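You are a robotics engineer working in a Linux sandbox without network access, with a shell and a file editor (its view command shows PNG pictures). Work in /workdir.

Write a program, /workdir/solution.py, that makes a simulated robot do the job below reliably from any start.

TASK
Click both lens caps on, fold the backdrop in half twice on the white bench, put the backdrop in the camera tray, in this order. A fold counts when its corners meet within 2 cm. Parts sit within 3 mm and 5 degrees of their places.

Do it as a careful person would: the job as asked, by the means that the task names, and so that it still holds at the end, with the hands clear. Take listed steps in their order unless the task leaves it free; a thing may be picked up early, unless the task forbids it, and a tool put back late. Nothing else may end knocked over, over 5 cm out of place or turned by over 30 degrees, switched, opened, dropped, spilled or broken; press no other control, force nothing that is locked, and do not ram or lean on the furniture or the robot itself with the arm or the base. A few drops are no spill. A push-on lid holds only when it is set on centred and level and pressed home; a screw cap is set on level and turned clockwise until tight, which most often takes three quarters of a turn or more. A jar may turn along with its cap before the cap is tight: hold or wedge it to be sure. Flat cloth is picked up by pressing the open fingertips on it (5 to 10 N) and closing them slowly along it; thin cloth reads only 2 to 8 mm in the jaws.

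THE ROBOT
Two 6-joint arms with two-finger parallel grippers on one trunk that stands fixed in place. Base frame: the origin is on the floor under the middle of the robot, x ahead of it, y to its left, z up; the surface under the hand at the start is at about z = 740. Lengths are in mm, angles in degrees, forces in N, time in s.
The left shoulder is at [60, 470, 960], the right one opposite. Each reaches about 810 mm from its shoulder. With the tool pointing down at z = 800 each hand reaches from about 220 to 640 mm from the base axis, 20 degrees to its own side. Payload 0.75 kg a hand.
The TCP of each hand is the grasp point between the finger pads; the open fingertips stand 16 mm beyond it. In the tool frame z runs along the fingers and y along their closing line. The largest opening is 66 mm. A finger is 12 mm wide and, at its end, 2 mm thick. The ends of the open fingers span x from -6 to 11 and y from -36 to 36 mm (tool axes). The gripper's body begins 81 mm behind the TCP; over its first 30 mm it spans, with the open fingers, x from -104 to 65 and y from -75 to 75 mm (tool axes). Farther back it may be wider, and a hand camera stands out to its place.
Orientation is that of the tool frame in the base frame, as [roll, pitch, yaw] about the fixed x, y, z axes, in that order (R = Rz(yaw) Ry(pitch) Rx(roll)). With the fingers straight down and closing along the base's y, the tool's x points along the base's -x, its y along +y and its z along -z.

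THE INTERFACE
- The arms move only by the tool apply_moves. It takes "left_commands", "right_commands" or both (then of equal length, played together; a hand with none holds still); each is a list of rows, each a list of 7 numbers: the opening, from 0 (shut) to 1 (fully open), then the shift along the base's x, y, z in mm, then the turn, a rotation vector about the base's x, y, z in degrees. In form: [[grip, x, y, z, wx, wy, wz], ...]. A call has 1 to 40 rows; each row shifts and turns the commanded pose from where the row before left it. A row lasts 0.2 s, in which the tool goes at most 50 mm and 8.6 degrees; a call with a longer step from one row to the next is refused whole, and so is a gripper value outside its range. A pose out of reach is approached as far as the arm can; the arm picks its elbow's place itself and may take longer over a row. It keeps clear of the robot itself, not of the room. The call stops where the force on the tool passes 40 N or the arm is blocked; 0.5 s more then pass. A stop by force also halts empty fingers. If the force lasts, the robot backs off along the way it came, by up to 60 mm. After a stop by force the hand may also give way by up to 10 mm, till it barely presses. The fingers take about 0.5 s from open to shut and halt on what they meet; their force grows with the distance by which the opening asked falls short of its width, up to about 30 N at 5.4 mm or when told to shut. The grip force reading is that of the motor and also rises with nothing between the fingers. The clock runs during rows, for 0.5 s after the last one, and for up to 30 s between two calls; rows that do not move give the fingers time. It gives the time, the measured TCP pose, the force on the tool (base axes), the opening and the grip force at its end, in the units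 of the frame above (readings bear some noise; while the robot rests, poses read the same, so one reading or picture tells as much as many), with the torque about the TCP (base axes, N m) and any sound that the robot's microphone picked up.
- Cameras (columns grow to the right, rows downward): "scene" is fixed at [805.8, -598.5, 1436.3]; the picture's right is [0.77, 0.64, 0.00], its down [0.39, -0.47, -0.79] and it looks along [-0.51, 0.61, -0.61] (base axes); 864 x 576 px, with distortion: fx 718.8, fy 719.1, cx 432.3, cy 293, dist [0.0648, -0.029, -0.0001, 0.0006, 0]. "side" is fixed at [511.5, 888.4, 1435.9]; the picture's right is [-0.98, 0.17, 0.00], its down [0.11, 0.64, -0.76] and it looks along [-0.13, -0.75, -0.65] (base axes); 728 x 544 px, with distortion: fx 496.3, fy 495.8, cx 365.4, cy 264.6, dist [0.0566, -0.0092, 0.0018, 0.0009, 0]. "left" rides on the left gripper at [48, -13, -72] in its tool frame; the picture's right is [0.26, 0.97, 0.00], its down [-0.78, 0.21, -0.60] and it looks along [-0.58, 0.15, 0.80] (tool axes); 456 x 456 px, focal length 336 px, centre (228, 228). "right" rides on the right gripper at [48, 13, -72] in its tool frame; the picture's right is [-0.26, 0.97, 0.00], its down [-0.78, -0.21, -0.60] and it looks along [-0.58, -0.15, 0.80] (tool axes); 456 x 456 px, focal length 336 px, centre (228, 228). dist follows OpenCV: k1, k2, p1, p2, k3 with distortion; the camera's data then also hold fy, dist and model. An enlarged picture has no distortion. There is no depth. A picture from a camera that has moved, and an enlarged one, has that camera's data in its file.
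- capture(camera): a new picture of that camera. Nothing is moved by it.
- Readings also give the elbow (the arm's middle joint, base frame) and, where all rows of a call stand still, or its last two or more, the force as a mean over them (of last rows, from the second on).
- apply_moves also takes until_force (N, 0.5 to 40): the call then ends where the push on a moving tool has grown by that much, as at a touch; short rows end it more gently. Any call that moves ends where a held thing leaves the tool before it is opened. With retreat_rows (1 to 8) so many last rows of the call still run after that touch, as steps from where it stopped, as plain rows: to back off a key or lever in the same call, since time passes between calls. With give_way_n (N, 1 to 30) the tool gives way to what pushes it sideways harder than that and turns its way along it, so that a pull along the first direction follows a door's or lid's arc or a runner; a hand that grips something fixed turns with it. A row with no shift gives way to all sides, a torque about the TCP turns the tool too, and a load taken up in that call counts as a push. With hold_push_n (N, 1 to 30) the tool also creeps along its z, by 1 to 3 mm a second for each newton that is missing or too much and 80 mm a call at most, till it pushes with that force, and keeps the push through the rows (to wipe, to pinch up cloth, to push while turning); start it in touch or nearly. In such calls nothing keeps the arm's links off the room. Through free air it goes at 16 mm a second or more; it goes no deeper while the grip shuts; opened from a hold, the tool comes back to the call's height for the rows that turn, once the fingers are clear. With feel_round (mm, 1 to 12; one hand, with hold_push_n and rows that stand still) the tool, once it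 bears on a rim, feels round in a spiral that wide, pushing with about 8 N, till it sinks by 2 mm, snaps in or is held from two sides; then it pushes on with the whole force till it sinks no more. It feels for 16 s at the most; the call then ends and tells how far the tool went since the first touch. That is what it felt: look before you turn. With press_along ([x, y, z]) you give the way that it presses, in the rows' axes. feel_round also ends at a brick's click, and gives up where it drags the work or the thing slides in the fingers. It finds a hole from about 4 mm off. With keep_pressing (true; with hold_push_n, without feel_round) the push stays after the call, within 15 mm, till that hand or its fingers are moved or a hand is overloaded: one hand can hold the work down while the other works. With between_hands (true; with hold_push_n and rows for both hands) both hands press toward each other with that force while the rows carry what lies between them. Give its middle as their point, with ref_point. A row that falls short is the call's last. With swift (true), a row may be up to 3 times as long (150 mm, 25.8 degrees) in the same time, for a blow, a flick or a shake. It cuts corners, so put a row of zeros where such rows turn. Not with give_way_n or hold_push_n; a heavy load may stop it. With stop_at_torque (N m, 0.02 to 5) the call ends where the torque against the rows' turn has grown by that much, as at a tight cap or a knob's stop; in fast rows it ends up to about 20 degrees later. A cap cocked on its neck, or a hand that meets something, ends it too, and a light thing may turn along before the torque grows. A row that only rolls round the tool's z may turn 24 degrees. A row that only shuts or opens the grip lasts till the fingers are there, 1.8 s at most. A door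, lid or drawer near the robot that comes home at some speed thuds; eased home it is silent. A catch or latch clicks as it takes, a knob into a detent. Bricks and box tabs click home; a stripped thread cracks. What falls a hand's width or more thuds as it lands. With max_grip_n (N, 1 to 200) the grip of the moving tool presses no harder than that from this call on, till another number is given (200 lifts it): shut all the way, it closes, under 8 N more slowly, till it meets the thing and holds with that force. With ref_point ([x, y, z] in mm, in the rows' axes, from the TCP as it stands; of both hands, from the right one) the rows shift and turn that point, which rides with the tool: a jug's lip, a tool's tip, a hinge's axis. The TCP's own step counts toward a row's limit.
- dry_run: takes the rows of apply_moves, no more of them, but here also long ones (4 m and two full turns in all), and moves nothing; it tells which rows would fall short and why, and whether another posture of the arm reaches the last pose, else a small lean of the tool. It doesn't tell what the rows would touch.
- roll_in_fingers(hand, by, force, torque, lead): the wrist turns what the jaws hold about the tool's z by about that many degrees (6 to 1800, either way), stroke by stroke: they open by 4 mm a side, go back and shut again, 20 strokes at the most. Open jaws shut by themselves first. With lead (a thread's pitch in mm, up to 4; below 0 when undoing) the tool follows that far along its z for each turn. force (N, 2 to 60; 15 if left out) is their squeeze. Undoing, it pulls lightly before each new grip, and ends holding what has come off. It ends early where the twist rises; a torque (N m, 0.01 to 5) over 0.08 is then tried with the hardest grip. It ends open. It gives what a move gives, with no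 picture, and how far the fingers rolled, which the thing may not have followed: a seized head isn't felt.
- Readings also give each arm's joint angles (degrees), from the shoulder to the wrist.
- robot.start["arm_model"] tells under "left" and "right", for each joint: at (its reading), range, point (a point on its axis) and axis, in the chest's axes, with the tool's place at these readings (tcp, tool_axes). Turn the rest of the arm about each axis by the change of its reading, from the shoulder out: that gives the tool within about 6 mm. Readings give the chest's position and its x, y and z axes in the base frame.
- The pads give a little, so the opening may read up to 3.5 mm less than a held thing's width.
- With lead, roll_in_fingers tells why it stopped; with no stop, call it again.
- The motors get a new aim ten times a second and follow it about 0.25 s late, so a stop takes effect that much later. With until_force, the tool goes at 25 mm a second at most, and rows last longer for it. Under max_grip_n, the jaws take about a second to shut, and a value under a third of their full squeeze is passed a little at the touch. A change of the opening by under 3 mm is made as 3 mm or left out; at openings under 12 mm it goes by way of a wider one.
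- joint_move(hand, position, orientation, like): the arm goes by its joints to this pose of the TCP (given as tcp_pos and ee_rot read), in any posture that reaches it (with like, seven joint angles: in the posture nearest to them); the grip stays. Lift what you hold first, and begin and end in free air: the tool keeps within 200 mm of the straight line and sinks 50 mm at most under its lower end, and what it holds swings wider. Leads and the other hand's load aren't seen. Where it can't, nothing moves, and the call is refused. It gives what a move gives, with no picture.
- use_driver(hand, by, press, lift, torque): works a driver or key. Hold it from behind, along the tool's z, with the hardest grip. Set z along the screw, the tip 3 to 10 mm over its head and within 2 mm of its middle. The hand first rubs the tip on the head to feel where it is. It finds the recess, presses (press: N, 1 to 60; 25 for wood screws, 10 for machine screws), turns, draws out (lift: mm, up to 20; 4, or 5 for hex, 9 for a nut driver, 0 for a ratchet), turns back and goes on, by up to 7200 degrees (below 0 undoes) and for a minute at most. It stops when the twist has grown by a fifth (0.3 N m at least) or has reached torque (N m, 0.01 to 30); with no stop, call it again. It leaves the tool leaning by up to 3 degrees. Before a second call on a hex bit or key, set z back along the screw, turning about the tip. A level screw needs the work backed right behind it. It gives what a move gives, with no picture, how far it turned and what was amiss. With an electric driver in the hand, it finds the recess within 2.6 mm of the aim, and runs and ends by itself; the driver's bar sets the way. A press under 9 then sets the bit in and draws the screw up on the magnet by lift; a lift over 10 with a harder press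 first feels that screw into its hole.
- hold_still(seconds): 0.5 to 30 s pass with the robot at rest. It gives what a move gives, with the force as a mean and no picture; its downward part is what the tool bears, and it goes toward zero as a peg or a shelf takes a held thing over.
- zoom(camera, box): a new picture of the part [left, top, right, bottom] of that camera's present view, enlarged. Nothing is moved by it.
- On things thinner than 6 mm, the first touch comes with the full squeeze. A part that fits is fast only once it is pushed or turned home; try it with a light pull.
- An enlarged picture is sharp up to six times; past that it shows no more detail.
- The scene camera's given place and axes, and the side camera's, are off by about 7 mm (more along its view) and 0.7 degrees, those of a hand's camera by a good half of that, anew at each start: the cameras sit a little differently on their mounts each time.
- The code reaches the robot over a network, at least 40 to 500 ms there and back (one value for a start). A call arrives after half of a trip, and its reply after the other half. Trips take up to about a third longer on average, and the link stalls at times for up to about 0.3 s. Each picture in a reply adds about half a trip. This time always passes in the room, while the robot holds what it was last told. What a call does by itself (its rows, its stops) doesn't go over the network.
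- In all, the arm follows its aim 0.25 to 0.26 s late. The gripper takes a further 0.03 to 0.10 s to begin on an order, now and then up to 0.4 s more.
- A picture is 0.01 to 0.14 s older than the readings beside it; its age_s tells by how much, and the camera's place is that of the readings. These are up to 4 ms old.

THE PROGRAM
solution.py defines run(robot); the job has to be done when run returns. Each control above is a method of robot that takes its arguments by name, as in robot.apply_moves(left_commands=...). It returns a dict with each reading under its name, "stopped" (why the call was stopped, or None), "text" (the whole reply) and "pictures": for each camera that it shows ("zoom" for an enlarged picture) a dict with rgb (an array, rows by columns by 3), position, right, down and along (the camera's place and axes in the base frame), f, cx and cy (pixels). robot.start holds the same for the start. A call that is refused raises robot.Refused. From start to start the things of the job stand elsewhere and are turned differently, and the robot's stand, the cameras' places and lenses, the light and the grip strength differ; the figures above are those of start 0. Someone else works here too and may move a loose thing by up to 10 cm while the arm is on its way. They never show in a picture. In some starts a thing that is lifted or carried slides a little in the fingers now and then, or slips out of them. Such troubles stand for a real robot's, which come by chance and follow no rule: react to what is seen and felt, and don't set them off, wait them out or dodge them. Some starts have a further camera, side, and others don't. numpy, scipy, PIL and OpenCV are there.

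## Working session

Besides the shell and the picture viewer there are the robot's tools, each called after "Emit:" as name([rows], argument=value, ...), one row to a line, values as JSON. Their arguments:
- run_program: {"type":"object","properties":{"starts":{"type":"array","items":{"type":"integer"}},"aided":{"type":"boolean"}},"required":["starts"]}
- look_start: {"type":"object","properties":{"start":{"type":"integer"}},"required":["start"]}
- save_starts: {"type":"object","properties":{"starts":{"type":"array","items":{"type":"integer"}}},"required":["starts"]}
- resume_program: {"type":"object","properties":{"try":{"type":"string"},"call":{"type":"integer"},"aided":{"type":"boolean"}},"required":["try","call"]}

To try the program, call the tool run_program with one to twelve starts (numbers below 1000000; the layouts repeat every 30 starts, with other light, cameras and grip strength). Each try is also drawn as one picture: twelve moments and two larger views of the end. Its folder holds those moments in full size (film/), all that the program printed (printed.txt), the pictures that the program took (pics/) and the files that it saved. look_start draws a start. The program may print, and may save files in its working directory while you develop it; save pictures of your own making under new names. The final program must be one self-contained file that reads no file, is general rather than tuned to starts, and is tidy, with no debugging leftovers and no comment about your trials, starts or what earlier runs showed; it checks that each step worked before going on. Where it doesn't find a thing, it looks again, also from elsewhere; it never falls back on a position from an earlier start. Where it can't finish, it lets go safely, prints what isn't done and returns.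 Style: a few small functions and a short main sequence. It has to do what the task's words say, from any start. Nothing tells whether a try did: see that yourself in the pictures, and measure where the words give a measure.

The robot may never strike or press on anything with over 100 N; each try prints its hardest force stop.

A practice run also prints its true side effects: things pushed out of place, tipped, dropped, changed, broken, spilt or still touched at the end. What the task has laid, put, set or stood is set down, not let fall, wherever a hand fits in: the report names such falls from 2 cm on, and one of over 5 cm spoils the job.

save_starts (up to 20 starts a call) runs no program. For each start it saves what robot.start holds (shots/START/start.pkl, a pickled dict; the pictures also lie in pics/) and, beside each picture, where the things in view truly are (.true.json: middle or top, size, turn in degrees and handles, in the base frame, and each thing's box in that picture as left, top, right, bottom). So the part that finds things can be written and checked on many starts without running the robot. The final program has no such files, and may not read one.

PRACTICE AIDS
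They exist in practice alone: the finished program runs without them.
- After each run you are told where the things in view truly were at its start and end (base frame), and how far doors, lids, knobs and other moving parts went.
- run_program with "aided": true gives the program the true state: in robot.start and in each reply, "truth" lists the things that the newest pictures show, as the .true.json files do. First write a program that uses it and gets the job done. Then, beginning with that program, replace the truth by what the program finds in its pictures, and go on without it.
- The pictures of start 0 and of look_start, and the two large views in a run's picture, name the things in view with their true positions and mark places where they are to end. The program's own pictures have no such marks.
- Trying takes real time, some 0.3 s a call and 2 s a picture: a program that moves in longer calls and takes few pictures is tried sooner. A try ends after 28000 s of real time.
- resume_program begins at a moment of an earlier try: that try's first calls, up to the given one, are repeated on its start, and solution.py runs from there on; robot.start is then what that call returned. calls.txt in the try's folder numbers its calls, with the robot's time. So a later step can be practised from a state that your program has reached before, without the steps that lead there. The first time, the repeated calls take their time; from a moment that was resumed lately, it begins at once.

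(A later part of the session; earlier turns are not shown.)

```bash
cd /workdir; sed -n 1,420p dev/sol.py
```

```text
"""Cap the stereo camera's lenses, fold the backdrop twice and lay it in the camera tray.

Lengths are in mm, angles in degrees. A pose is (place of the fingertips, tool axes).
"""
from collections import namedtuple
from dataclasses import dataclass, replace

import cv2
import numpy as np
from scipy import ndimage
from scipy.optimize import least_squares
from scipy.spatial.transform import Rotation

HANDS = ("left", "right")
CAMERAS = HANDS + ("scene",)
SIGN = {"left": 1.0, "right": -1.0}
UP = np.array([0.0, 0.0, 1.0])
BENCH = 740.0
CLOTH = BENCH + 1.0
OPENING = 66.0
TIP = np.array([3.0, 0.0, 16.0])            # middle of the fingertips in the tool frame
WRIST, REACH = 216.0, 570.0                 # fingertips to wrist, and wrist to shoulder at the most
TIP_CORNER = np.array([8.0, 33.0, 16.0])    # the corner of an open fingertip that its camera sees

Pose = namedtuple("Pose", "p R")
Corner = namedtuple("Corner", "p out")


class Trouble(Exception):
    """A step that could not be finished."""


# ---------------------------------------------------------------- geometry

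def norm(v):
    return np.linalg.norm(v, axis=-1)


def unit(v):
    return np.asarray(v, float) / norm(v)[..., None]


def rot(degrees):
    return cv2.Rodrigues(np.radians(np.asarray(degrees, float)))[0]


def rotvec(R):
    return Rotation.from_matrix(R).as_rotvec(degrees=True)


def at(xy, z):
    return np.array([xy[0], xy[1], z], float)


def bearing(v):
    return np.degrees(np.arctan2(v[1], v[0]))


def heading(yaw):
    return rot(yaw * UP)[:, 0]


def down(yaw=0.0, lean=0.0):
    """Fingers down, the camera looking toward yaw, the tips leaning that way."""
    return rot(yaw * UP) @ rot([0, -lean, 0]) @ np.diag([-1.0, 1.0, -1.0])


# ---------------------------------------------------------------- robot and cameras

@dataclass
class View:
    """A white-balanced picture with its camera's pose and what that pose hangs on."""
    camera: str
    rgb: np.ndarray
    origin: np.ndarray
    axes: np.ndarray
    f: float
    centre: np.ndarray
    mount: Pose
    twists: np.ndarray

    def corrected(self, errors):
        """errors: six joint offsets, then the camera's turn and shift on its mount."""
        turn, shift = np.split(self.twists @ errors[:6], 2)
        p, R = self.mount
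        return replace(self, origin=p + shift + rot(turn) @ (self.origin - p + R @ errors[9:]),
                       axes=self.axes @ (rot(turn) @ rot(R @ errors[6:9])).T)

    def project(self, points):
        q = (np.asarray(points) - self.origin) @ self.axes.T
        return self.centre + self.f * q[..., :2] / np.maximum(q[..., 2:], 1.0)

    def onto(self, pixels, z):
        """Where the pixels' rays meet the level z."""
        q = (np.asarray(pixels, float) - self.centre) / self.f
        rays = q @ self.axes[:2] + self.axes[2]
        return self.origin + rays * (z - self.origin[2]) / np.minimum(rays[..., 2:], -1e-3)


class Arm:
    """One arm's last readings and the TCP pose that it was last told to take."""

    def __init__(self, hand, start):
        self.hand, self.model = hand, start["arm_model"][hand]
        self.chest = Pose(np.array(start["chest position"]), np.array(start["chest axes"]).T)
        self.shoulder = self.chest.p + self.chest.R @ self.model["point"][1]
        self.read(start)
        self.aim, self.opening = self.tcp, OPENING

    def read(self, reply):
        value = lambda name: np.array(reply[f"{self.hand}_{name}"], float)
        self.tcp = Pose(value("tcp_pos"), Rotation.from_euler("xyz", value("ee_rot"), degrees=True).as_matrix())
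        self.force, self.width, self.joints = value("force"), float(value("width")), value("joint angles")
        (p, R), twists = self.chest, []
        for angle, zero, axis, point in zip(self.joints, *map(self.model.get, ("at", "axis", "point"))):
            if any(axis):
                axis, point = R @ axis, p + R @ point
                twists.append(np.r_[axis, np.radians(np.cross(axis, self.tcp.p - point))])
                Q = rot(axis * (angle - zero))
                p, R = point + Q @ (p - point), Q @ R
        self.twists = np.array(twists).T


class Rig:
    """The robot, with poses and pictures corrected by the calibration."""

    def __init__(self, robot):
        self.robot = robot
        self.arms = {hand: Arm(hand, robot.start) for hand in HANDS}
        self.errors = {camera: np.zeros(12) for camera in CAMERAS}
        self.white, self.size, self.fingers = {}, {}, {}
        for camera, picture in robot.start["pictures"].items():
            level = picture["rgb"].min(axis=2)
            self.white[camera] = np.median(picture["rgb"][level >= np.percentile(level, 80)], axis=0)
            self.size[camera] = np.array(level.shape[::-1])

    def pose(self, hand):
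        arm = self.arms[hand]
        turn, shift = np.split(arm.twists @ self.errors[hand][:6], 2)
        R = rot(turn) @ arm.tcp.R
        return Pose(arm.tcp.p + shift + R @ TIP, R)

    def leaned(self, hand, p, R):
        """The pose with the least lean, away from the shoulder, at which the arm reaches p."""
        away = p - self.arms[hand].shoulder
        axis = unit(np.cross(away, UP))
        turns = (rot(axis * lean) @ R for lean in range(0, 60, 2))
        return Pose(p, next((Q for Q in turns if norm(away - WRIST * Q[:, 2]) < REACH), R))

    def raw_view(self, camera, box=None):
        box = np.r_[0, 0, self.size[camera]] if box is None else box
        shot = self.robot.zoom(camera=camera, box=[int(v) for v in box])["pictures"]["zoom"]
        arm = self.arms.get(camera)
        rgb = cv2.GaussianBlur((shot["rgb"] / self.white[camera]).astype(np.float32), (0, 0), 1.0)
        return View(camera, rgb, np.array(shot["position"]), np.array([shot[k] for k in ("right", "down", "along")]),
                    shot["f"], np.array([shot["cx"], shot["cy"]]) - 0.5,
                    arm.tcp if arm else Pose(np.array(shot["position"]), np.eye(3)),
                    arm.twists if arm else np.zeros((6, 6)))

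    def view(self, camera, box=None):
        return self.raw_view(camera, box).corrected(self.errors[camera])

    def box(self, view, point, radius):
        """The part of a whole view that shows a ball round the point."""
        half = max(view.f * radius / norm(point - view.origin), self.size[view.camera].min() / 12)
        half = min(half, self.size[view.camera].min() / 2)
        middle = np.clip(view.project(point), half, self.size[view.camera] - half)
        return np.r_[middle - half, middle + half]

    def play(self, rows, **options):
        """Run rows {hand: [[opening, shift, turn], ...]}; false if the robot stopped them."""
        for first in range(0, len(next(iter(rows.values()))), 40):
            part = {hand: np.array(r[first:first + 40], float) for hand, r in rows.items()}
            self.reply = self.robot.apply_moves(**options, **{
                f"{hand}_commands": (r / np.r_[OPENING, np.ones(6)]).tolist() for hand, r in part.items()})
            cut = self.reply["stopped"] or "out of reach" in self.reply["text"]
            for hand, arm in self.arms.items():
                arm.read(self.reply)
                for row in part.get(hand, []):
                    arm.opening, arm.aim = row[0], arm.tcp if cut else Pose(arm.aim.p + row[1:4], rot(row[4:]) @ arm.aim.R)
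            if cut:
                return False
        return True

    def move(self, goals, speed=150.0, opening=None, onward=False, **options):
        """Take hands through poses {hand: pose or list}. onward keeps the aim's lead over the tool."""
        legs = {}
        for hand, poses in goals.items():
            arm, now = self.arms[hand], self.pose(hand)
            base = arm.aim if onward else arm.tcp
            aims = [arm.aim] + [Pose(base.p + (g.p - g.R @ TIP) - (now.p - now.R @ TIP), base.R @ now.R.T @ g.R)
                                for g in (poses if isinstance(poses, list) else [poses])]
            legs[hand] = np.array([np.r_[b.p - a.p, rotvec(b.R @ a.R.T)] for a, b in zip(aims, aims[1:])])
        counts = np.max([np.maximum(norm(leg[:, :3]) / (0.2 * speed), norm(leg[:, 3:]) / 8.0)
                         for leg in legs.values()], axis=0).astype(int) + 1
        return self.play({hand: [np.r_[self.arms[hand].opening if opening is None else opening, step]
                                 for step in np.repeat(leg / counts[:, None], counts, axis=0)]
                          for hand, leg in legs.items()}, **options)

    def settle(self, goals, within=1.5, tries=3):
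        """Take up what the soft joints lag behind the goals."""
        for _ in range(tries):
            off = {hand: goal for hand, goal in goals.items()
                   if max(norm(goal.p - self.pose(hand).p), 2 * norm(rotvec(goal.R @ self.pose(hand).R.T))) > within}
            if not off:
                break
            self.move(off, onward=True)

    def swing(self, hand, goal, wrist):
        """Go to a pose by the joints, with the three wrist joints near these angles."""
        arm, now = self.arms[hand], self.pose(hand)
        like = np.r_[arm.joints[:4], wrist]
        arm.aim = Pose(arm.tcp.p + (goal.p - goal.R @ TIP) - (now.p - now.R @ TIP), arm.tcp.R @ now.R.T @ goal.R)
        self.reply = self.robot.joint_move(hand=hand, position=arm.aim.p.tolist(), like=like.tolist(),
                                           orientation=Rotation.from_matrix(arm.aim.R).as_euler("xyz", degrees=True).tolist())
        arm.read(self.reply)

    def shift(self, shifts, speed=60.0):
        """Shift the aims {hand: vector}."""
        count = int(max(norm(s) for s in shifts.values()) / (0.2 * speed)) + 1
        return self.play({hand: [np.r_[self.arms[hand].opening, s / count, 0, 0, 0]] * count
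                          for hand, s in shifts.items()})

    def grip(self, hands, opening, rows=1):
        return self.play({hand: [np.r_[o, np.zeros(6)] for o in np.linspace(self.arms[hand].opening, opening, rows + 1)[1:]]
                          for hand in hands})


# ---------------------------------------------------------------- seeing

def green(view):
    r, g, b = np.moveaxis(view.rgb, 2, 0)
    return (g - np.maximum((r + b) / 2, np.maximum(r, b) - 0.05)) / (g + 0.05) > 0.125


def hidden(view):
    """Pixels beside the fingers, other dark things or the picture's border."""
    mask = ndimage.binary_opening((view.rgb[..., 1] < 0.33) & ~green(view), iterations=2)
    return ndimage.binary_dilation(mask, iterations=4, border_value=1)


def contours(mask):
    found = cv2.findContours(mask.astype(np.uint8), cv2.RETR_EXTERNAL, cv2.CHAIN_APPROX_NONE)[0]
    return [c[:, 0] for c in found if len(c) > 20]


def area(points):
    return cv2.contourArea(np.float32(points[:, :2]))


def in_reach(point):
    return 200 < point[0] < 800 and abs(point[1]) < 650


def cloth_outline(views, z=CLOTH):
    """The outline of the largest green patch on the bench, pieced together from the views."""
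    plan, origin = np.zeros((1600, 1000), np.uint8), np.array([0, -800])
    for view in views:
        for points in (view.onto(c, z) for c in contours(green(view))):
            if in_reach(points.mean(axis=0)):
                cv2.fillPoly(plan, [np.int32(np.round(points[:, :2] - origin))], 1)
    outline = max((c for c in contours(plan) if area(c) > 8000), key=area, default=None)
    return None if outline is None else np.c_[outline + origin, np.full(len(outline), z)]


def outer_corners(outline):
    """The four points of an outline that reach farthest along its diagonals, anticlockwise."""
    yaw = (cv2.minAreaRect(np.float32(outline[:, :2]))[2] + 45) % 90 - 45
    ways = [heading(yaw + turn) for turn in (135, 225, 315, 45)]
    return [Corner(outline[np.argmax(outline @ way)], way) for way in ways]


def find_corner(view, guess, radius=50.0, edge=22.0):
    """The cloth corner near a guess, as the crossing of its two edges; None unless plainly seen."""
    best, covered = None, hidden(view)
    for pixels in contours(green(view)):
        points = view.onto(pixels, guess.p[2])
        reach = np.where(norm(points - guess.p) < radius, points @ guess.out, -np.inf)
        if np.isfinite(reach.max()) and (best is None or reach.max() > best[0]):
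            best = reach.max(), np.roll(points, -reach.argmax(), axis=0), np.roll(pixels, -reach.argmax(), axis=0)
    if best is None:
        return None
    _, points, pixels = best
    lines, seen = [], ~covered[pixels[:, 1], pixels[:, 0]]
    for run, clear in ((points, seen), (points[::-1], seen[::-1])):
        far = norm(run - points[0])
        end = np.argmax((far > edge) | ~clear)
        part = run[:end][far[:end] > 3]
        if len(part) < 4 or far[end] < 0.6 * edge:
            return None
        middle = part.mean(axis=0)
        way = np.linalg.svd(part - middle, full_matrices=False)[2][0]
        lines.append((middle, way * np.sign(way @ (middle - points[0]))))
    (a, u), (b, v) = lines
    if abs(u @ v) > 0.65:
        return None
    point = a + u * np.cross(b - a, v)[2] / np.cross(u, v)[2]
    return Corner(point, -unit(u + v)) if norm(point - points[0]) < 6 else None


def finger_pixels(views):
    """A hand camera's pixels that are dark in every view."""
    return ndimage.binary_opening(np.max([v.rgb[..., 1] + green(v) for v in views], axis=0) < 0.5)


def fingertips(view, fingers):
    """The corners of the open fingertips, as (point, pixel)."""
    labels, found = ndimage.label(fingers)[0], []
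    for side in (-1, 1):
        corner = TIP_CORNER * [1, side, 1]
        points = view.mount.p + np.array([corner, corner + [1, -0.8 * side, 0], corner + [0, 8 * side, -25]]) @ view.mount.R.T
        pixel, beyond, shank = view.project(points)
        spots = np.argwhere(labels > 0)[:, ::-1]
        finger = labels[tuple(spots[norm(spots - shank).argmin()][::-1])]
        spots = np.argwhere(labels == finger)[:, ::-1]
        spots, way = spots[norm(spots - pixel) < 70], unit(beyond - pixel)
        reach = spots @ way
        found.append((points[0], spots[reach > reach.max() - 1].mean(axis=0) + 1.5 * way))
    return found


# ---------------------------------------------------------------- calibration

def adjust(sights, tips, marks):
    """Fit every camera's errors and the marks' places to sights (view, mark number, pixel)."""
    spread = np.r_[np.tile(np.r_[0.8, 0.8, 0.8, 1.8, 1.8, 1.8, [0.35] * 3, [6.0] * 3], 2),
                   [1.0] * 6, [0.6] * 3, [7.0] * 3, np.tile([40.0, 40.0, 0.7], len(marks))]

    def unpack(x):
        x = x * spread
        return dict(zip(CAMERAS, x[:36].reshape(3, 12))), marks + x[36:].reshape(-1, 3)

    def misfit(x):
        errors, places = unpack(x)
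        gaps = [(v.corrected(errors[v.camera]).project(places[i]) - pixel) * 500 / v.f for v, i, pixel in sights]
        gaps += [v.corrected(np.r_[np.zeros(6), errors[v.camera][6:]]).project(p) - pixel for v, p, pixel in tips]
        return np.concatenate([g / (1 + g @ g / 9) ** 0.25 for g in gaps] + [x])

    fit = least_squares(misfit, np.zeros(len(spread)), max_nfev=40)
    return unpack(fit.x) + (norm(fit.fun[:-len(spread)].reshape(-1, 2)),)


def calibrate(rig):
    """Find the arms' and cameras' errors from the cloth's corners, seen from several sides."""
    whole = rig.raw_view("scene")
    outline = cloth_outline([whole])
    middle = outline.mean(axis=0)
    close = rig.raw_view("scene", rig.box(whole, middle, 1.1 * norm(outline - middle).max()))
    corners = [find_corner(close, c) or c for c in outer_corners(cloth_outline([close]))]
    views, tips = {"scene": [close], "left": [], "right": []}, []
    for back, aside, height, yaw in ((130, 170, 300, 45), (40, 240, 240, 85), (170, 170, 200, 15), (30, 150, 130, 10)):
        rig.move({hand: Pose(middle + [-back, SIGN[hand] * aside, height], down(-SIGN[hand] * yaw)) for hand in HANDS},
                 speed=220, opening=OPENING)
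        rig.grip(HANDS, OPENING)
        for hand in HANDS:
            views[hand].append(rig.raw_view(hand))
    for hand in HANDS:
        rig.fingers[hand] = finger_pixels(views[hand])
        tips += [(views[hand][0], *tip) for tip in fingertips(views[hand][0], rig.fingers[hand])]
    for radius in (70, 25):
        sights = []
        for raw in sum(views.values(), []):
            view = raw.corrected(rig.errors[raw.camera])
            found = [find_corner(view, corner, radius) for corner in corners]
            sights += [(raw, i, view.project(c.p)) for i, c in enumerate(found) if c]
        rig.errors, places, gaps = adjust(sights, tips, np.array([at(c.p, CLOTH) for c in corners]))
        corners = [Corner(p, c.out) for p, c in zip(places, corners)]
    return corners


# ---------------------------------------------------------------- lens caps

CAP_RADIUS, CAP_HEIGHT = 20.3, 15.0
GLASS_RADIUS, GLASS = 13.5, BENCH + 86.0


def red(view):
    r, g, b = np.moveaxis(view.rgb, 2, 0)
    return (r - np.maximum(g, b)) / (r + 0.05) > 0.17


def blue(view):
    r, g, b = np.moveaxis(view.rgb, 2, 0)
    return (b - r) / (b + 0.08) > 0.24


def fit_round(view, pixels, radius, height, top, play):
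    """The middle of the top of an upright round thing with this outline; its top lies about play off top."""
    if len(pixels) < 15:
        return None
    pixels = pixels[::len(pixels) // 100 + 1]
    guess = view.onto(pixels, top).mean(axis=0)
    grain = 0.3 + norm(guess - view.origin) / view.f

    def misfit(x):
        a, b = (view.onto(pixels, z)[:, :2] - x[:2] for z in (x[2], x[2] - height))
        share = np.clip(np.sum(a * (a - b), axis=1) / norm(a - b) ** 2, 0, 1)
        gaps = (norm(a + share[:, None] * (b - a)) - x[3]) / grain
        return np.r_[gaps / (1 + gaps ** 2) ** 0.25, (x[2] - top) / play, (x[3] - radius) / grain * 2]

    fit = least_squares(misfit, np.r_[guess, radius], max_nfev=30)
    good = view.onto(pixels, fit.x[2])[abs(fit.fun[:-2]) < 1]
    fits = len(good) > 0.7 * len(pixels) and area(good) > radius ** 2 and norm(fit.fun[-2:]) < 4
    return fit.x[:3] if fits and in_reach(fit.x) else None


def find_caps(view, top=BENCH + CAP_HEIGHT, play=2.0):
    clear = ~ndimage.binary_dilation((view.rgb[..., 0] < 0.4) & ~red(view), iterations=3, border_value=1)
    found = [fit_round(view, c[clear[c[:, 1], c[:, 0]]], CAP_RADIUS, CAP_HEIGHT, top, play) for c in contours(red(view))]
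    return [p for p in found if p is not None]


def find_lenses(view, play=2.0):
    found = [fit_round(view, c, GLASS_RADIUS, 0.1, GLASS, play) for c in contours(blue(view))]
    return [p for p in found if p is not None]


def nearest(points, guess, within):
    return min((p for p in points if norm((p - guess)[:2]) < within), key=lambda p: norm(p - guess), default=None)
```

```bash
cd /workdir; sed -n 420,803p dev/sol.py
```

```text
def cap_yaw(cap, low, tall):
    """The hand's yaw that keeps fingers and camera farthest from the low and the tall things round a cap."""
    def room(yaw):
        ahead, aside = heading(yaw)[:2], heading(yaw + 90)[:2]
        tips = cap[:2] + np.outer([-36, -25, 25, 36], aside)
        bulk = cap[:2] + np.r_[np.outer([-65, -35, 35, 65], aside), np.outer([-45, -80], ahead)]
        gaps = [norm(p[:2] - tips).min() - 6 for p in low] + [norm(p[:2] - bulk).min() - 45 for p in tall]
        return min(gaps + [25]) - 0.05 * abs(yaw)
    return max(range(-90, 91, 10), key=room)


def close_up(rig, hand, point, radius):
    return rig.view(hand, rig.box(rig.view(hand), point, radius))


def lower(rig, goals, heights, speed=30.0):
    """Come down over the goals in stages: joints that keep their direction keep their lag, so it can be taken up."""
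    for stage, height in enumerate(heights):
        rig.move({hand: Pose(g.p + height * UP, g.R) for hand, g in goals.items()}, speed, onward=stage > 0)


def rise(rig, hands, z, speed=100.0):
    rig.move({h: Pose(at(rig.pose(h).p, max(z, rig.pose(h).p[2])), rig.pose(h).R) for h in hands}, speed)


def search(rig, find, count):
    """Look over the bench with the hand cameras, from one place after another, till so many things are found."""
    found = []
    for x, y, yaw in ((330, 250, 0), (330, 130, 0), (430, 300, 0), (380, 170, 50), (400, 350, -50)):
        rig.move({h: Pose(np.array([x, SIGN[h] * y, BENCH + 240]), down(SIGN[h] * yaw, -10)) for h in HANDS},
                 speed=200, opening=OPENING)
        for hand in HANDS[::-1]:
            found += [p for p in find(rig.view(hand)) if nearest(found, p, 30) is None]
            if len(found) >= count:
                return found
    return found


def locate_lenses(rig):
    """The hand that is to cap the lenses, and their places as that hand sees them, the nearer one first."""
    lenses = sorted(search(rig, find_lenses, 2), key=lambda p: p[0])
    if len(lenses) != 2:
        raise Trouble("the two lenses were not found")
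    hand = min(HANDS, key=lambda h: norm(rig.arms[h].shoulder - lenses[0]))
    for i, lens in enumerate(lenses):
        rig.move({hand: Pose(lens + 35 * UP, down())})
        seen = nearest(find_lenses(close_up(rig, hand, lens, 35)), lens, 20)
        lenses[i] = lens if seen is None else seen
    return hand, lenses


def pick_cap(rig, hand, lenses):
    """Take a loose cap from the bench; where it stood, or None if the hand came up empty."""
    def loose(view):
        return [p for p in find_caps(view) if nearest(lenses, p, 450) is not None]

    caps = search(rig, loose, 1)
    if not caps:
        raise Trouble("no loose lens cap was found")
    cap = min(caps, key=lambda p: norm(p - lenses[0]))
    rig.move({hand: Pose(cap + [-10, 0, 150], down())})
    view = rig.view(hand)
    others = [view.onto(c[::4], BENCH + 8) for c in contours(green(view) | red(view))]
    cap = nearest(loose(view), cap, 120)
    if cap is None:
        return None
    R = down(cap_yaw(cap, [p for points in others for p in points if norm(p - cap) > 35], lenses))
    rig.move({hand: [Pose(at(cap, GLASS + 40), R), Pose(at(cap, BENCH + 35), R)]}, speed=100)
    cap = nearest(find_caps(close_up(rig, hand, cap, 40)), cap, 15)
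    if cap is not None:
        lower(rig, {hand: Pose(at(cap, BENCH + 3), R)}, (20, 12, 0), speed=20)
        rig.grip([hand], 0, rows=4)
    rise(rig, [hand], GLASS + 50)
    return Pose(at(cap, BENCH + 3), R) if cap is not None and holds_cap(rig, hand) else None


def holds_cap(rig, hand):
    return abs(rig.arms[hand].width - 2 * CAP_RADIUS) < 4


def press_cap(rig, hand, lens):
    """Set the held cap on a lens and press it home; true if it clicked."""
    for _ in range(3):
        rig.move({hand: Pose(lens + 50 * UP, down())}, speed=100)
        lower(rig, {hand: Pose(lens, down())}, (32,))
        tips = rig.pose(hand).p
        top = nearest(find_caps(close_up(rig, hand, tips + 10 * UP, 35), tips[2] + 10, 5.0), tips, 15)
        if top is None or not holds_cap(rig, hand):
            return False
        goal = Pose(lens + CAP_HEIGHT * UP - (top - tips), down())
        for height in (17, 9, 2):
            rig.move({hand: Pose(goal.p + height * UP, goal.R)}, 30, onward=True)
        if norm((rig.pose(hand).p - goal.p)[:2]) < 2:
            break
    rig.play({hand: [np.zeros(7)] * 8}, hold_push_n=20, feel_round=5)
    return "snap" in rig.reply["text"]


def cap_lenses(rig):
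    hand, lenses = locate_lenses(rig)
    for lens in lenses:
        for _ in range(4):
            place = pick_cap(rig, hand, lenses)
            clicked = place is not None and press_cap(rig, hand, lens)
            if not clicked and holds_cap(rig, hand):
                rise(rig, [hand], GLASS + 50)
                rig.move({hand: [Pose(at(place.p, GLASS + 45), place.R), Pose(place.p + 20 * UP, place.R)]}, speed=100)
                lower(rig, {hand: place}, (10, -2), speed=20)
            rig.grip([hand], 56, rows=2)
            rise(rig, [hand], GLASS + 50, speed=60)
            if clicked and nearest(find_caps(close_up(rig, hand, lens, 40), GLASS + 2, 4.0), lens, 4) is not None:
                break
        else:
            raise Trouble("a lens cap would not click on")


# ---------------------------------------------------------------- backdrop

WIDTH, DEPTH = 400.0, 338.0                 # the backdrop drawn taut
WORK = np.array([455.0, 25.0, CLOTH])       # the part of the bench that both hands reach
DIAGONALS = np.array([[-1, 1, 0], [-1, -1, 0], [1, -1, 0], [1, 1, 0]])
FLAT = WORK + DIAGONALS * [DEPTH / 2, WIDTH / 2, 0]
SLANT = -6.0                                # of the first fold, so that the left hand reaches its far end
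# Laying the hanging cloth down: ahead of the place of release, height, speed, tilts of the hands.
LAY = ((90, 190, 80, (15, 0)), (205, 175, 80, (40, 35)), (190, 155, 40, (45, 32)),
       (120, 125, 80, (50, 30)), (25, 45, 80, (55, 30)), (0, 25, 80, (55, 30)))
# Turning the strip's left half over like a page: share of the way, ahead, height, roll, tilt, yaw.
PAGE = ((0.12, 40, 60, 45, 66, 0), (0.30, 110, 85, 80, 78, 0), (0.50, 150, 95, 110, 82, -5),
        (0.72, 130, 85, 140, 78, -15), (0.87, 80, 60, 160, 68, -22), (0.925, 30, 40, 165, 60, -25))


def tilted(yaw, tilt):
    """Fingers tilted toward yaw, one above the other."""
    return rot(yaw * UP) @ rot([0, -tilt, 0]) @ down(-90)


def outline_near(view, point, radius):
    """The plainly seen points of the cloth's outline round a point."""
    covered = hidden(view)
    points = np.concatenate([view.onto(c[~covered[c[:, 1], c[:, 0]]], point[2]) for c in contours(green(view))]
                            + [np.zeros((0, 3))])
    return points[norm(points - point) < radius]


def find_edge(view, guess):
    """The point of the cloth's edge that is level with a guess; None unless plainly seen."""
    points = outline_near(view, guess.p, 40) - guess.p
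    along = np.cross(UP, guess.out)
    if len(points) < 15:
        return None
    slope, offset = np.polyfit(points @ along, points @ guess.out, 1)
    return Corner(guess.p + offset * guess.out, unit(guess.out - slope * along))


def farthest(points, way, otherwise):
    return points[np.argmax(points @ way)] if len(points) else otherwise


def cloth_corners(rig):
    """The cloth's corners, anticlockwise from the near left one."""
    for back, aside in ((120, 185), (60, 280), (150, 90)):
        rig.move({h: Pose(WORK + [-back, SIGN[h] * aside, 230], down(0, -12)) for h in HANDS}, 200, OPENING)
        views = {camera: rig.view(camera) for camera in CAMERAS}
        outline = cloth_outline(views.values())
        if outline is not None:
            return [find_corner(views[hand], corner, 25, 30) or corner
                    for corner, hand in zip(outer_corners(outline), ("left", "right", "right", "left"))]
    raise Trouble("the backdrop was not found")


def sides(corners):
    return np.array([norm(a.p - b.p) for a, b in zip(corners, corners[1:] + corners[:1])])


def touch(rig, goals, opening, depth):
    """Set the fingertips down at the goals, softly, and lean on them by depth."""
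    rig.move({h: Pose(g.p + 25 * UP, g.R) for h, g in goals.items()}, 80, opening)
    for height, speed in ((18, 30), (9, 30), (-depth, 18)):
        rig.move({h: Pose(g.p + height * UP, g.R) for h, g in goals.items()}, speed, onward=True)


def shut(rig, hands):
    if not rig.grip(hands, 0, rows=6):
        rig.grip(hands, 0, rows=4)


def holds_cloth(rig, hand):
    return rig.arms[hand].opening == 0 and rig.arms[hand].width > 1.0


def draw_apart(rig, corners, pair):
    """Press on two opposite corners with the shut fingertips and draw them apart till the cloth is taut."""
    pair = dict(zip(HANDS, pair))
    starts = {h: rig.leaned(h, corners[i].p - 32 * corners[i].out, down()) for h, i in pair.items()}
    rig.move({h: Pose(g.p + 70 * UP, g.R) for h, g in starts.items()}, opening=0)
    touch(rig, starts, 0, 3)
    pull = unit(FLAT[pair["left"]] - FLAT[pair["right"]])
    ends = {h: FLAT[i] - 32 * unit(DIAGONALS[i]) + 15 * SIGN[h] * pull for h, i in pair.items()}
    rig.move({h: Pose(at(p, rig.pose(h).p[2]), rig.pose(h).R) for h, p in ends.items()}, 70, onward=True)
    rise(rig, HANDS, BENCH + 70)


def smooth(rig):
    """Draw the backdrop out flat; its corners."""
    corners = cloth_corners(rig)
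    for _ in range(3):
        for pair in ((0, 2), (3, 1)):
            draw_apart(rig, corners, pair)
            corners = cloth_corners(rig)
        if all(sides(corners) > 0.945 * np.array([WIDTH, DEPTH, WIDTH, DEPTH])):
            return corners
    raise Trouble("the backdrop could not be drawn flat")


def pinch_edges(rig, edges):
    """Pinch the cloth up just inside a point of its edge with each hand, closing along that edge."""
    for attempt in range(3):
        def grips(height):
            return {h: Pose(e.p - (16 + 2 * attempt) * e.out + height * UP, down(bearing(-e.out))) for h, e in edges.items()}

        rig.move(grips(70), opening=OPENING)
        edges = {h: Corner((find_edge(rig.view(h), e) or e).p, e.out) for h, e in edges.items()}
        touch(rig, grips(0), 48, 6 + 2 * attempt)
        shut(rig, list(edges))
        rise(rig, list(edges), BENCH + 40, speed=60)
        edges = {h: e for h, e in edges.items() if not holds_cloth(rig, h)}
        if not edges:
            return
    raise Trouble("the backdrop could not be pinched up")


def fold_first(rig, corners):
    """Lift the flat cloth by its middle line and lay it down doubled; both hands keep hold of the crease."""
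    c = [corner.p for corner in corners]
    pinch_edges(rig, {h: Corner((near + far) / 2, SIGN[h] * unit(np.cross(UP, far - near)))
                      for h, near, far in zip(HANDS, c[:2], c[:1:-1])})
    rise(rig, HANDS, BENCH + 190, 80)
    turn = rot(SLANT * UP)
    for ahead, height, speed, tilts in LAY:
        rig.move({h: rig.leaned(h, WORK + [-20, 6, height - 1] + turn @ [ahead, SIGN[h] * (WIDTH / 2 - 11), 0],
                                turn @ rot([0, -tilt, 0]) @ down(-SIGN[h] * 90)) for h, tilt in zip(HANDS, tilts)}, speed)
        if not all(holds_cloth(rig, h) for h in HANDS):
            raise Trouble("the backdrop slipped during the first fold")


def stroke(rig, corner, ahead, left):
    """Stroke the held half out toward its free corner with the right hand, to take out its wrinkles."""
    end = rig.leaned("right", at(corner - 10 * ahead + 26 * left, BENCH + 3), down(100))
    start = Pose(end.p - 44 * ahead, end.R)
    rig.move({"right": Pose(start.p + 80 * UP, start.R)}, opening=0)
    touch(rig, {"right": start}, 0, 3)
    rig.shift({"right": end.p - start.p}, 40)
    rise(rig, ["right"], BENCH + 80)


def watch(rig, corner):
    """Put the right hand where its camera looks at the corner, clear of the cloth that is turned over."""
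    rig.move({"right": rig.leaned("right", corner + [30, -105, 150], down(100, 5))}, opening=OPENING)


def match_corners(rig, under, ahead, left):
    """Steer the held half till its free corner lies on the one under it, as the right hand's camera sees them."""
    def upper():
        points = outline_near(close_up(rig, "right", under + 20 * (ahead + left), 70), under + 25 * (ahead + left), 60)
        if not any((points - under) @ ahead > 7):
            raise Trouble("the free corner of the second fold was not seen")
        return farthest(points[(points - under) @ ahead > 7], ahead - left, None)

    stroke(rig, upper(), ahead, left)
    watch(rig, under)
    under = farthest(outline_near(close_up(rig, "right", under, 70), under, 35), 0.4 * ahead - left, under)
    for aim, height in ((17 * ahead + 13 * left, 26), (1 * ahead + 2 * left, 22)):
        gap, (p, R) = under + aim - upper(), rig.pose("left")
        goal = {"left": Pose(at(p + gap - 0.65 * (gap @ ahead) * left, BENCH + height), R)}
        rig.move(goal, 40, onward=True)
        rig.settle(goal, within=2.5, tries=2)


def fold_second(rig):
    """Let go with the right hand, and carry the left end of the crease over to where it was."""
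    start, end = (at(rig.pose(h).p, CLOTH + 1) for h in HANDS)
    left = unit(start - end)
    ahead = np.cross(left, UP)
    rig.grip(["right"], 30, rows=2)
    rise(rig, ["right"], BENCH + 140)
    under = end + 145 * ahead
    watch(rig, under)
    under = farthest(outline_near(close_up(rig, "right", under, 70), under, 50), ahead - left, under)
    for share, out, height, roll, tilt, yaw in PAGE:
        R = tilted(bearing(ahead) + yaw, tilt)
        rig.move({"left": Pose(at(start + share * (end - start) + out * ahead, BENCH + height), rot(roll * R[:, 2]) @ R)}, 100)
        if not holds_cloth(rig, "left"):
            raise Trouble("the backdrop slipped during the second fold")
    match_corners(rig, under, ahead, left)
    rig.grip(["left"], 18, rows=3)
    p, R = rig.pose("left")
    rig.move({"left": [Pose(p - 45 * R[:, 2], R), Pose(p - 45 * R[:, 2] + 80 * UP, R)]}, 80)


# ---------------------------------------------------------------- tray

TRAY, RIM = 260.0, BENCH + 35.0
GRASP, BITE = 100.0, 45.0                   # where the packet is held: from its open end, and from its creases
# Drawing the packet over the rim: the hand's way past the tray's middle, its height and tilt.
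DRAW = ((-205, 65, 50), (-135, 68, 45), (-75, 62, 45), (-25, 50, 45), (15, 40, 40), (45, 28, 35))


def find_tray(view, fingers):
    """The middle of a dark square of the tray's size, and the direction of its left side."""
    dark = (view.rgb.max(axis=2) < 0.66) & ~ndimage.binary_dilation(fingers, iterations=4)
    for pixels in contours(ndimage.binary_opening(dark, iterations=3)):
        middle, size, yaw = cv2.minAreaRect(np.float32(view.onto(pixels, RIM)[:, :2]))
        if max(abs(np.array(size) - TRAY)) < 25:
            return Corner(at(middle, BENCH), heading((yaw + 45) % 90 + 45))
    return None


def locate_tray(rig):
    for x, y, yaw in ((400, 405, 0), (420, 340, 30), (380, 500, -20), (380, 250, 0)):
        rig.move({"left": Pose(np.array([x, y, BENCH + 300]), down(yaw, -15))}, 200, OPENING)
        tray = find_tray(rig.view("left"), rig.fingers["left"])
        if tray is not None:
            return tray
    raise Trouble("the camera tray was not found")


def packet_corners(rig):
    """The folded cloth's corners, and the right hand's view of it."""
    rig.move({"right": Pose(np.array([450, -190, BENCH + 240]), down(70, -5))}, opening=OPENING)
    view = rig.view("right")
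    outline = cloth_outline([view], BENCH + 5)
    if outline is None:
        raise Trouble("the folded backdrop was not found")
    return outer_corners(outline), view


def scoop(rig, edge):
    """Slide the left hand's lower finger along the bench under an edge of the cloth, and shut the jaws on it."""
    way = heading(bearing(-edge.out) - 10)
    R = tilted(bearing(way), 55)
    start = Pose(at(edge.p - 25 * way, BENCH + 20), R)
    start = Pose(start.p + 14 * way, R)
    rig.move({"left": Pose(start.p + 70 * UP, R)}, opening=44)
    touch(rig, {"left": start}, 44, 2)
    ease = max(rig.pose("left").p[2] - start.p[2], 0)
    for _ in range(3):
        rest = 25 + BITE - (rig.pose("left").p - start.p) @ way
        if rest < 8:
            break
        rig.shift({"left": ease * UP})
        rig.shift({"left": (rest + 8) * way}, speed=30)
        ease = 5.0
    shut(rig, ["left"])


def draw_into(rig, tray):
    """Draw the held packet low over the bench and the rim, turning it so that it trails, and let go."""
    yaw = bearing(tray.out) - 190
    lane = tray.p + (GRASP - 100) * np.cross(tray.out, UP)
    ways = [Pose(np.array([430, 10, BENCH + 40]), tilted(-35, 55)), Pose(np.array([425, 120, BENCH + 55]), tilted(-62, 55))]
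    ways += [Pose(lane + past * tray.out + height * UP, tilted(yaw, tilt)) for past, height, tilt in DRAW]
    for way in ways:
        rig.move({"left": way}, 60)
        if not holds_cloth(rig, "left"):
            raise Trouble("the backdrop slipped on the way to the tray")
    rig.grip(["left"], 50, rows=3)
    p = rig.pose("left").p + 12 * tray.out
    rig.move({"left": [Pose(p, tilted(yaw, 30)), Pose(p, tilted(yaw, 15)), Pose(p + 130 * UP, tilted(yaw, 15))]}, 60, 56)


def stow(rig):
    rig.swing("left", Pose(np.array([380, 150, BENCH + 230]), down(-30)), (0, 80, 0))
    tray = locate_tray(rig)
    corners, view = packet_corners(rig)
    along = unit(corners[0].p - corners[1].p)
    guess = Corner(corners[1].p + GRASP * along, np.cross(UP, along))
    edge = find_edge(view, guess) or guess
    rig.move({"right": Pose(np.array([330, -330, BENCH + 250]), down())})
    rig.move({"left": Pose(np.array([400, 150, BENCH + 230]), tilted(-5, 30))}, 200)
    rig.swing("left", Pose(np.array([400, 60, BENCH + 160]), tilted(-5, 55)), (110, -50, -160))
    scoop(rig, Corner(edge.p, guess.out))
    draw_into(rig, tray)
```

```bash
cd /workdir; cat dev/stowx.py dev/wrap.py dev/var.py dev/g.sh; dev/g.sh 040 '^\{|^REP (folded|scooped|end)|^W|^G' 60 | head -120
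```

```text
from wrap import *
def stow(rig):
    side=V['edge']=='side'
    tilted = lambda yaw, tilt: rot(yaw * UP) @ rot([0, -tilt, 0]) @ down(90)
    rig.swing("left", Pose(np.array([380, 150, BENCH + 230]), down(-30)), (0, 80, 0))
    tray = sol.locate_tray(rig)
    corners, view = sol.packet_corners(rig)
    a, b = (corners[3].p, corners[0].p) if side else (corners[1].p, corners[0].p)
    along = unit(b - a)
    guess = Corner(a + V['g'] * along, np.cross(UP, along) * (-1 if side else 1))
    edge = find_edge(view, guess) or guess
    rig.move({"right": Pose(np.array([330, -330, BENCH + 250]), down())})
    if not side:
        rig.move({"left": Pose(np.array([400, 150, BENCH + 230]), down(-10))}, 200)
        rig.swing("left", Pose(np.array([400, 60, BENCH + 160]), tilted(-5, 55)), (110, -50, 20)); log('JOINTS', rig.arms['left'].joints)
    way = -guess.out; skew = 12 if side else 0; log('EDGE', edge.p, bearing(way))
    R = tilted(bearing(way) + skew, 56)
    start = Pose(at(edge.p - 12 * way + 14 * heading(bearing(way) + skew), BENCH + 20), R)
    rig.move({"left": Pose(start.p + 70 * UP, R)}, opening=44)
    sol.touch(rig, {"left": start}, 44, 2)
    ease = max(rig.pose("left").p[2] - start.p[2], 0)
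    for f, l, u in ((18, 10, ease), (20, 60, 0), (18, -50, 0)):
        rig.shift({"left": f * way + l * along + u * UP}, 40); show(rig, 'slice', ['left'])
    sol.shut(rig, ["left"]); rp(rig, 'scooped'); log('W', rig.arms['left'].width)
    p = rig.pose('left').p; g = (p - a) @ along; log('G', g.round(), ((p - edge.p) @ way - 14).round())
    yaw = bearing(tray.out) - 180 + skew; out = np.cross(tray.out, UP)
    lane = tray.p + ((88 - g) if side else (g - 102)) * out
    ways = [Pose(at(lane + 12 * out - 305 * tray.out, BENCH + 45), tilted(yaw, 55))] if side else [Pose(np.array([430, 10, BENCH + 40]), tilted(-32, 55)), Pose(np.array([425, 120, BENCH + 55]), tilted(-58, 55))]
    ways += [Pose(lane + (past + (8 if side else -8)) * tray.out + height * UP, tilted(yaw, tilt)) for past, height, tilt in DRAW]
    for w in ways:
        rig.move({"left": w}, 60); show(rig, 'carry', ['left'])
    rp(rig, 'in', 0 if side else -90)
    rig.grip(["left"], 50, rows=3)
    p = rig.pose("left").p + (8 if side else 20) * tray.out
    rig.move({"left": [Pose(p, tilted(yaw, 30)), Pose(p, tilted(yaw - 10, 15)), Pose(p + 130 * UP, tilted(yaw - 15, 15))]}, 60, 56)
    rp(rig, 'end', 0 if side else -90); snap(rig, 'end', (465, 405, 750), 170)
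import sol, pickle, os
from sol import *
np.set_printoptions(precision=1,suppress=True,linewidth=220)
V={}; G={}
_f=None
def log(*a):
    global _f
    if _f is None: _f=open('log.txt','a')
    print(*a,file=_f,flush=True)
def last(rig): return getattr(rig,'reply',rig.robot.start)
def show(rig,tag,hs=HANDS):
    r=last(rig)
    for h in hs:
        a=rig.arms[h]; p=rig.pose(h)
        log(f"{r['t']:6.1f} {tag:9s} {h[0]} p{p.p} lag{a.tcp.p-a.aim.p} F{a.force} w{a.width}", *[l[:150] for l in r['text'].split('\n') if not l.startswith(('t:','left_','right_','chest','left joints','right joints','stops so'))])
def truth(rig,name): return [t for t in last(rig).get('truth',[]) if t['name']==name]
def T(rig):
    for th in truth(rig,'backdrop'): return np.array(th['own_corners'])
def rp(rig,tag,th=-6):
    c=T(rig)
    if c is not None: log('REP',tag,int(max(norm(a-b) for a in c for b in c).round()),((c-(c[1]+c[2])/2)@rot(th*UP))[:,:2].round().astype(int).tolist(),'at',c[2].astype(int).tolist())
def img(v): return np.ascontiguousarray((np.clip(v.rgb,0,1.15)[...,::-1]*220).astype(np.uint8))
_n=[0]
def save(name,v,pts=()):
    im=img(v); _n[0]+=1
    for p in pts: cv2.drawMarker(im,tuple(int(round(x)) for x in np.clip(p if len(p)==2 else v.project(p),-999,9999)),(255,0,255),0,12)
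    cv2.imwrite(f'p{_n[0]:02d}_{name}.png',im)
def snap(rig,tag,at_=(450,30,760),rad=300,cams=('scene',)):
    for c in cams:
        if not hasattr(rig,'whole'): rig.whole={}
        if c not in rig.whole: rig.errors.setdefault(c,np.zeros(12)); rig.whole[c]=rig.view(c)
        save(tag,rig.view(c,rig.box(rig.whole[c],np.array(at_,float),rad)))
class Count:
    def __init__(s,robot,n=0): s._r=robot; s.n=n; s.start=robot.start; s.Refused=robot.Refused
    def __getattr__(s,k):
        f=getattr(s._r,k)
        def g(**kw):
            s.n+=1; r=f(**kw)
            extra=[l[:130] for l in r['text'].split('\n') if r.get('stopped') and 'stop' in l and not l.startswith('stops so') or 'out of reach' in l or 'heard' in l]
            if extra or r.get('stopped'): log(f"EVENT call {s.n} t {r.get('t')}", r.get('stopped'), *extra)
            return r
        return g
def start_no(): return int(os.getcwd().split('start')[-1].split('_')[0])
def check(name,rig,*extra):
    d={k:v for k,v in rig.__dict__.items() if k not in('robot',)}
    pickle.dump((rig.robot.n,d,extra),open(name+'.pkl','wb')); log('CHECK',name,rig.robot.n,'t',last(rig)['t'])
def restore(robot,path):
    n,d,extra=pickle.load(open('/workdir/runs/'+path+'.pkl','rb')); rig=Rig.__new__(Rig); rig.__dict__.update(d); rig.robot=Count(robot,n); G['rig']=rig; return (rig,)+tuple(extra)
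def after(name):
    def deco(hook):
        f=getattr(sol,name)
        def g(*a,**k):
            r=f(*a,**k); hook(r,*a,**k); return r
        setattr(sol,name,g); return hook
    return deco
@after('adjust')
def _(r,sights,tips,marks): log('ADJ',{c:sum(v.camera==c for v,_,_ in sights) for c in CAMERAS},'gap med/max',np.median(r[2]).round(1),r[2].max().round(1))
@after('cloth_corners')
def _(r,rig):
    c=T(rig); log('FOUR',sides(r).round(), '' if c is None else (np.array([x.p for x in r])-c)[:,:2].round().astype(int).tolist())
@after('outline_near')
def _(r,view,*a): G['view']=view
@after('farthest')
def _(r,*a):
    c=T(G['rig']); save('far',G['view'],[r]); log('FAR',r[:2],'' if c is None else (r-c)[:,:2].round().astype(int).tolist()); rp(G['rig'],'far')
@after('shut')
def _(r,rig,hands): show(rig,'shut',hands)
@after('pick_cap')
def _(r,rig,hand,lenses): log('PICK',r is not None,rig.arms[hand].width)
@after('press_cap')
def _(r,rig,hand,lens): log('PRESS',r)
@after('match_corners')
def _(r,rig,*a): rp(rig,'matched'); show(rig,'matched',['left'])
@after('fold_first')
def _(r,rig,*a):
    c=T(rig)
    if c is not None: log('PAIR',(c[0]-c[3])[:2],(c[1]-c[2])[:2])
@after('fold_second')
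def _(r,rig,*a): rp(rig,'folded'); snap(rig,'folded',(480,-70,745),170)
@after('stroke')
def _(r,rig,*a): rp(rig,'stroked')
@after('touch')
def _(r,rig,goals,*a): show(rig,'touch',list(goals))
@after('find_tray')
def _(r,view,f): log('TRAY',r and (r.p[:2],r.out[:2]))
@after('packet_corners')
def _(r,rig): save('packet',r[1],[c.p for c in r[0]]); log('PACKET',sides(r[0]).round())
@after('scoop')
def _(r,rig,e): rp(rig,'scooped'); log('BITE',((rig.pose('left').p-e.p)@-e.out-14).round())
@after('draw_into')
def _(r,rig,t): rp(rig,'end',-90); snap(rig,'end',(465,405,750),170)
K=[('near',90),('side',65),('side',65)]
VAR={s:dict(zip(('edge','g'),K[i%3])) for i,s in enumerate([2,7,10,13,17,20,4,18,32,37,40,43])}
VAR[43]=dict(edge='near',g=70)
#!/bin/bash
# g.sh run pattern [width]: compact grep of logs
for d in $(ls -dv /workdir/runs/$1_start*); do echo -n "${d##*start}: "; grep -E "$2" $d/log.txt | tr -s ' ' | sed 's/\. /,/g; s/\.\]/]/g; s/\[ /[/g; s/\.0\b//g; s/, /,/g' | cut -c1-${3:-200} | tr '\n' "${4:- }"; echo; done
2: {'edge': 'near','g': 90} REP folded 17 [[1,3],[1,3],[-1,-3],[7,12]] at [544,-180,744] REP scooped 18 [[2,6],[1,4],[-1,-4],[7,12]] at [560,-186,743 W 3.2 G 110 46 REP end 17 [[0,6],[0,2],[0,-2],[0,14]] at [362,317,748] 
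4: {'edge': 'near','g': 90} REP folded 13 [[-8,-5],[1,4],[-1,-4],[-3,0]] at [549,-174,74 REP scooped 13 [[-6,-5],[1,5],[-1,-5],[-3,0]] at [563,-182,7 W 3.5 G 106 44 REP end 11 [[-6,-4],[0,5],[0,-5],[-2,1]] at [369,305,747] 
7: {'edge': 'side','g': 65} REP folded 13 [[-1,-4],[0,2],[0,-2],[7,7]] at [548,-185,743] REP scooped 13 [[0,-4],[-1,2],[1,-2],[8,6]] at [548,-187,743 W 8.6 G 83 45 REP end 14 [[-1,7],[0,1],[0,-1],[5,12]] at [536,303,748] 
10: {'edge': 'side','g': 65} REP folded 10 [[0,-1],[0,4],[0,-4],[6,5]] at [548,-177,743] REP scooped 10 [[0,-1],[0,4],[0,-4],[6,5]] at [548,-178,743] W 8.8 G 80 44 REP end 12 [[-1,9],[0,2],[0,-2],[3,10]] at [548,303,748] 
13: {'edge': 'near','g': 90} REP folded 18 [[0,2],[-1,3],[1,-3],[7,14]] at [548,-172,744] REP scooped 19 [[1,3],[0,3],[0,-3],[6,15]] at [561,-178,743] W 3.4 G 109 43 REP end 35 [[-24,-10],[8,5],[-8,-5],[-22,4]] at [372,298,746 
17: {'edge': 'side','g': 65} REP folded 11 [[-7,-6],[-1,3],[1,-3],[0,-2]] at [554,-179,74 REP scooped 11 [[-7,-6],[-1,3],[1,-3],[0,-1]] at [554,-180,7 W 8.4 G 84 43 REP end 7 [[-6,2],[0,1],[0,-1],[-2,5]] at [531,301,748] 
18: {'edge': 'side','g': 65} REP folded 13 [[-5,-7],[1,4],[-1,-4],[3,0]] at [550,-180,742 REP scooped 12 [[-4,-7],[1,4],[-1,-4],[3,0]] at [550,-181,74 W 3.1 G 82 42 REP end 5 [[-1,-2],[0,2],[0,-2],[3,0]] at [531,306,747] 
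20: {'edge': 'side','g': 65} REP folded 13 [[0,0],[0,3],[0,-3],[5,8]] at [543,-170,744] REP scooped 13 [[0,0],[0,3],[0,-3],[5,9]] at [543,-171,744] W 8.1 G 81 44 REP end 19 [[4,16],[-1,2],[1,-2],[5,14]] at [542,295,748] 
32: {'edge': 'side','g': 65} REP folded 17 [[4,0],[1,5],[-1,-5],[10,8]] at [544,-183,742] REP scooped 17 [[4,-1],[2,4],[-2,-4],[10,7]] at [543,-184,74 W 7.3 G 79 41 REP end 17 [[2,9],[1,3],[-1,-3],[8,12]] at [547,300,748] 
37: {'edge': 'near','g': 90} REP folded 13 [[1,2],[0,3],[0,-3],[4,9]] at [547,-182,744] REP scooped 13 [[1,4],[-1,3],[1,-3],[4,9]] at [562,-186,744] W 3.1 G 110 43 REP end 12 [[-6,2],[2,4],[-2,-4],[-2,8]] at [371,308,747] 
40: {'edge': 'side','g': 65} REP folded 10 [[1,1],[-1,2],[1,-2],[5,8]] at [547,-179,743] REP scooped 10 [[1,2],[-1,2],[1,-2],[4,7]] at [546,-184,743] W 3.2 G 80 44 REP end 12 [[4,12],[-1,0],[1,0],[4,12]] at [529,301,749] 
43: {'edge': 'near','g': 70} REP folded 11 [[1,0],[-1,3],[1,-3],[5,7]] at [550,-175,743] REP scooped 13 [[3,2],[-1,3],[1,-3],[7,8]] at [560,-180,743] W 4.2 G 88 44 REP end 21 [[2,0],[8,7],[-8,-7],[2,5]] at [352,330,745] 
```

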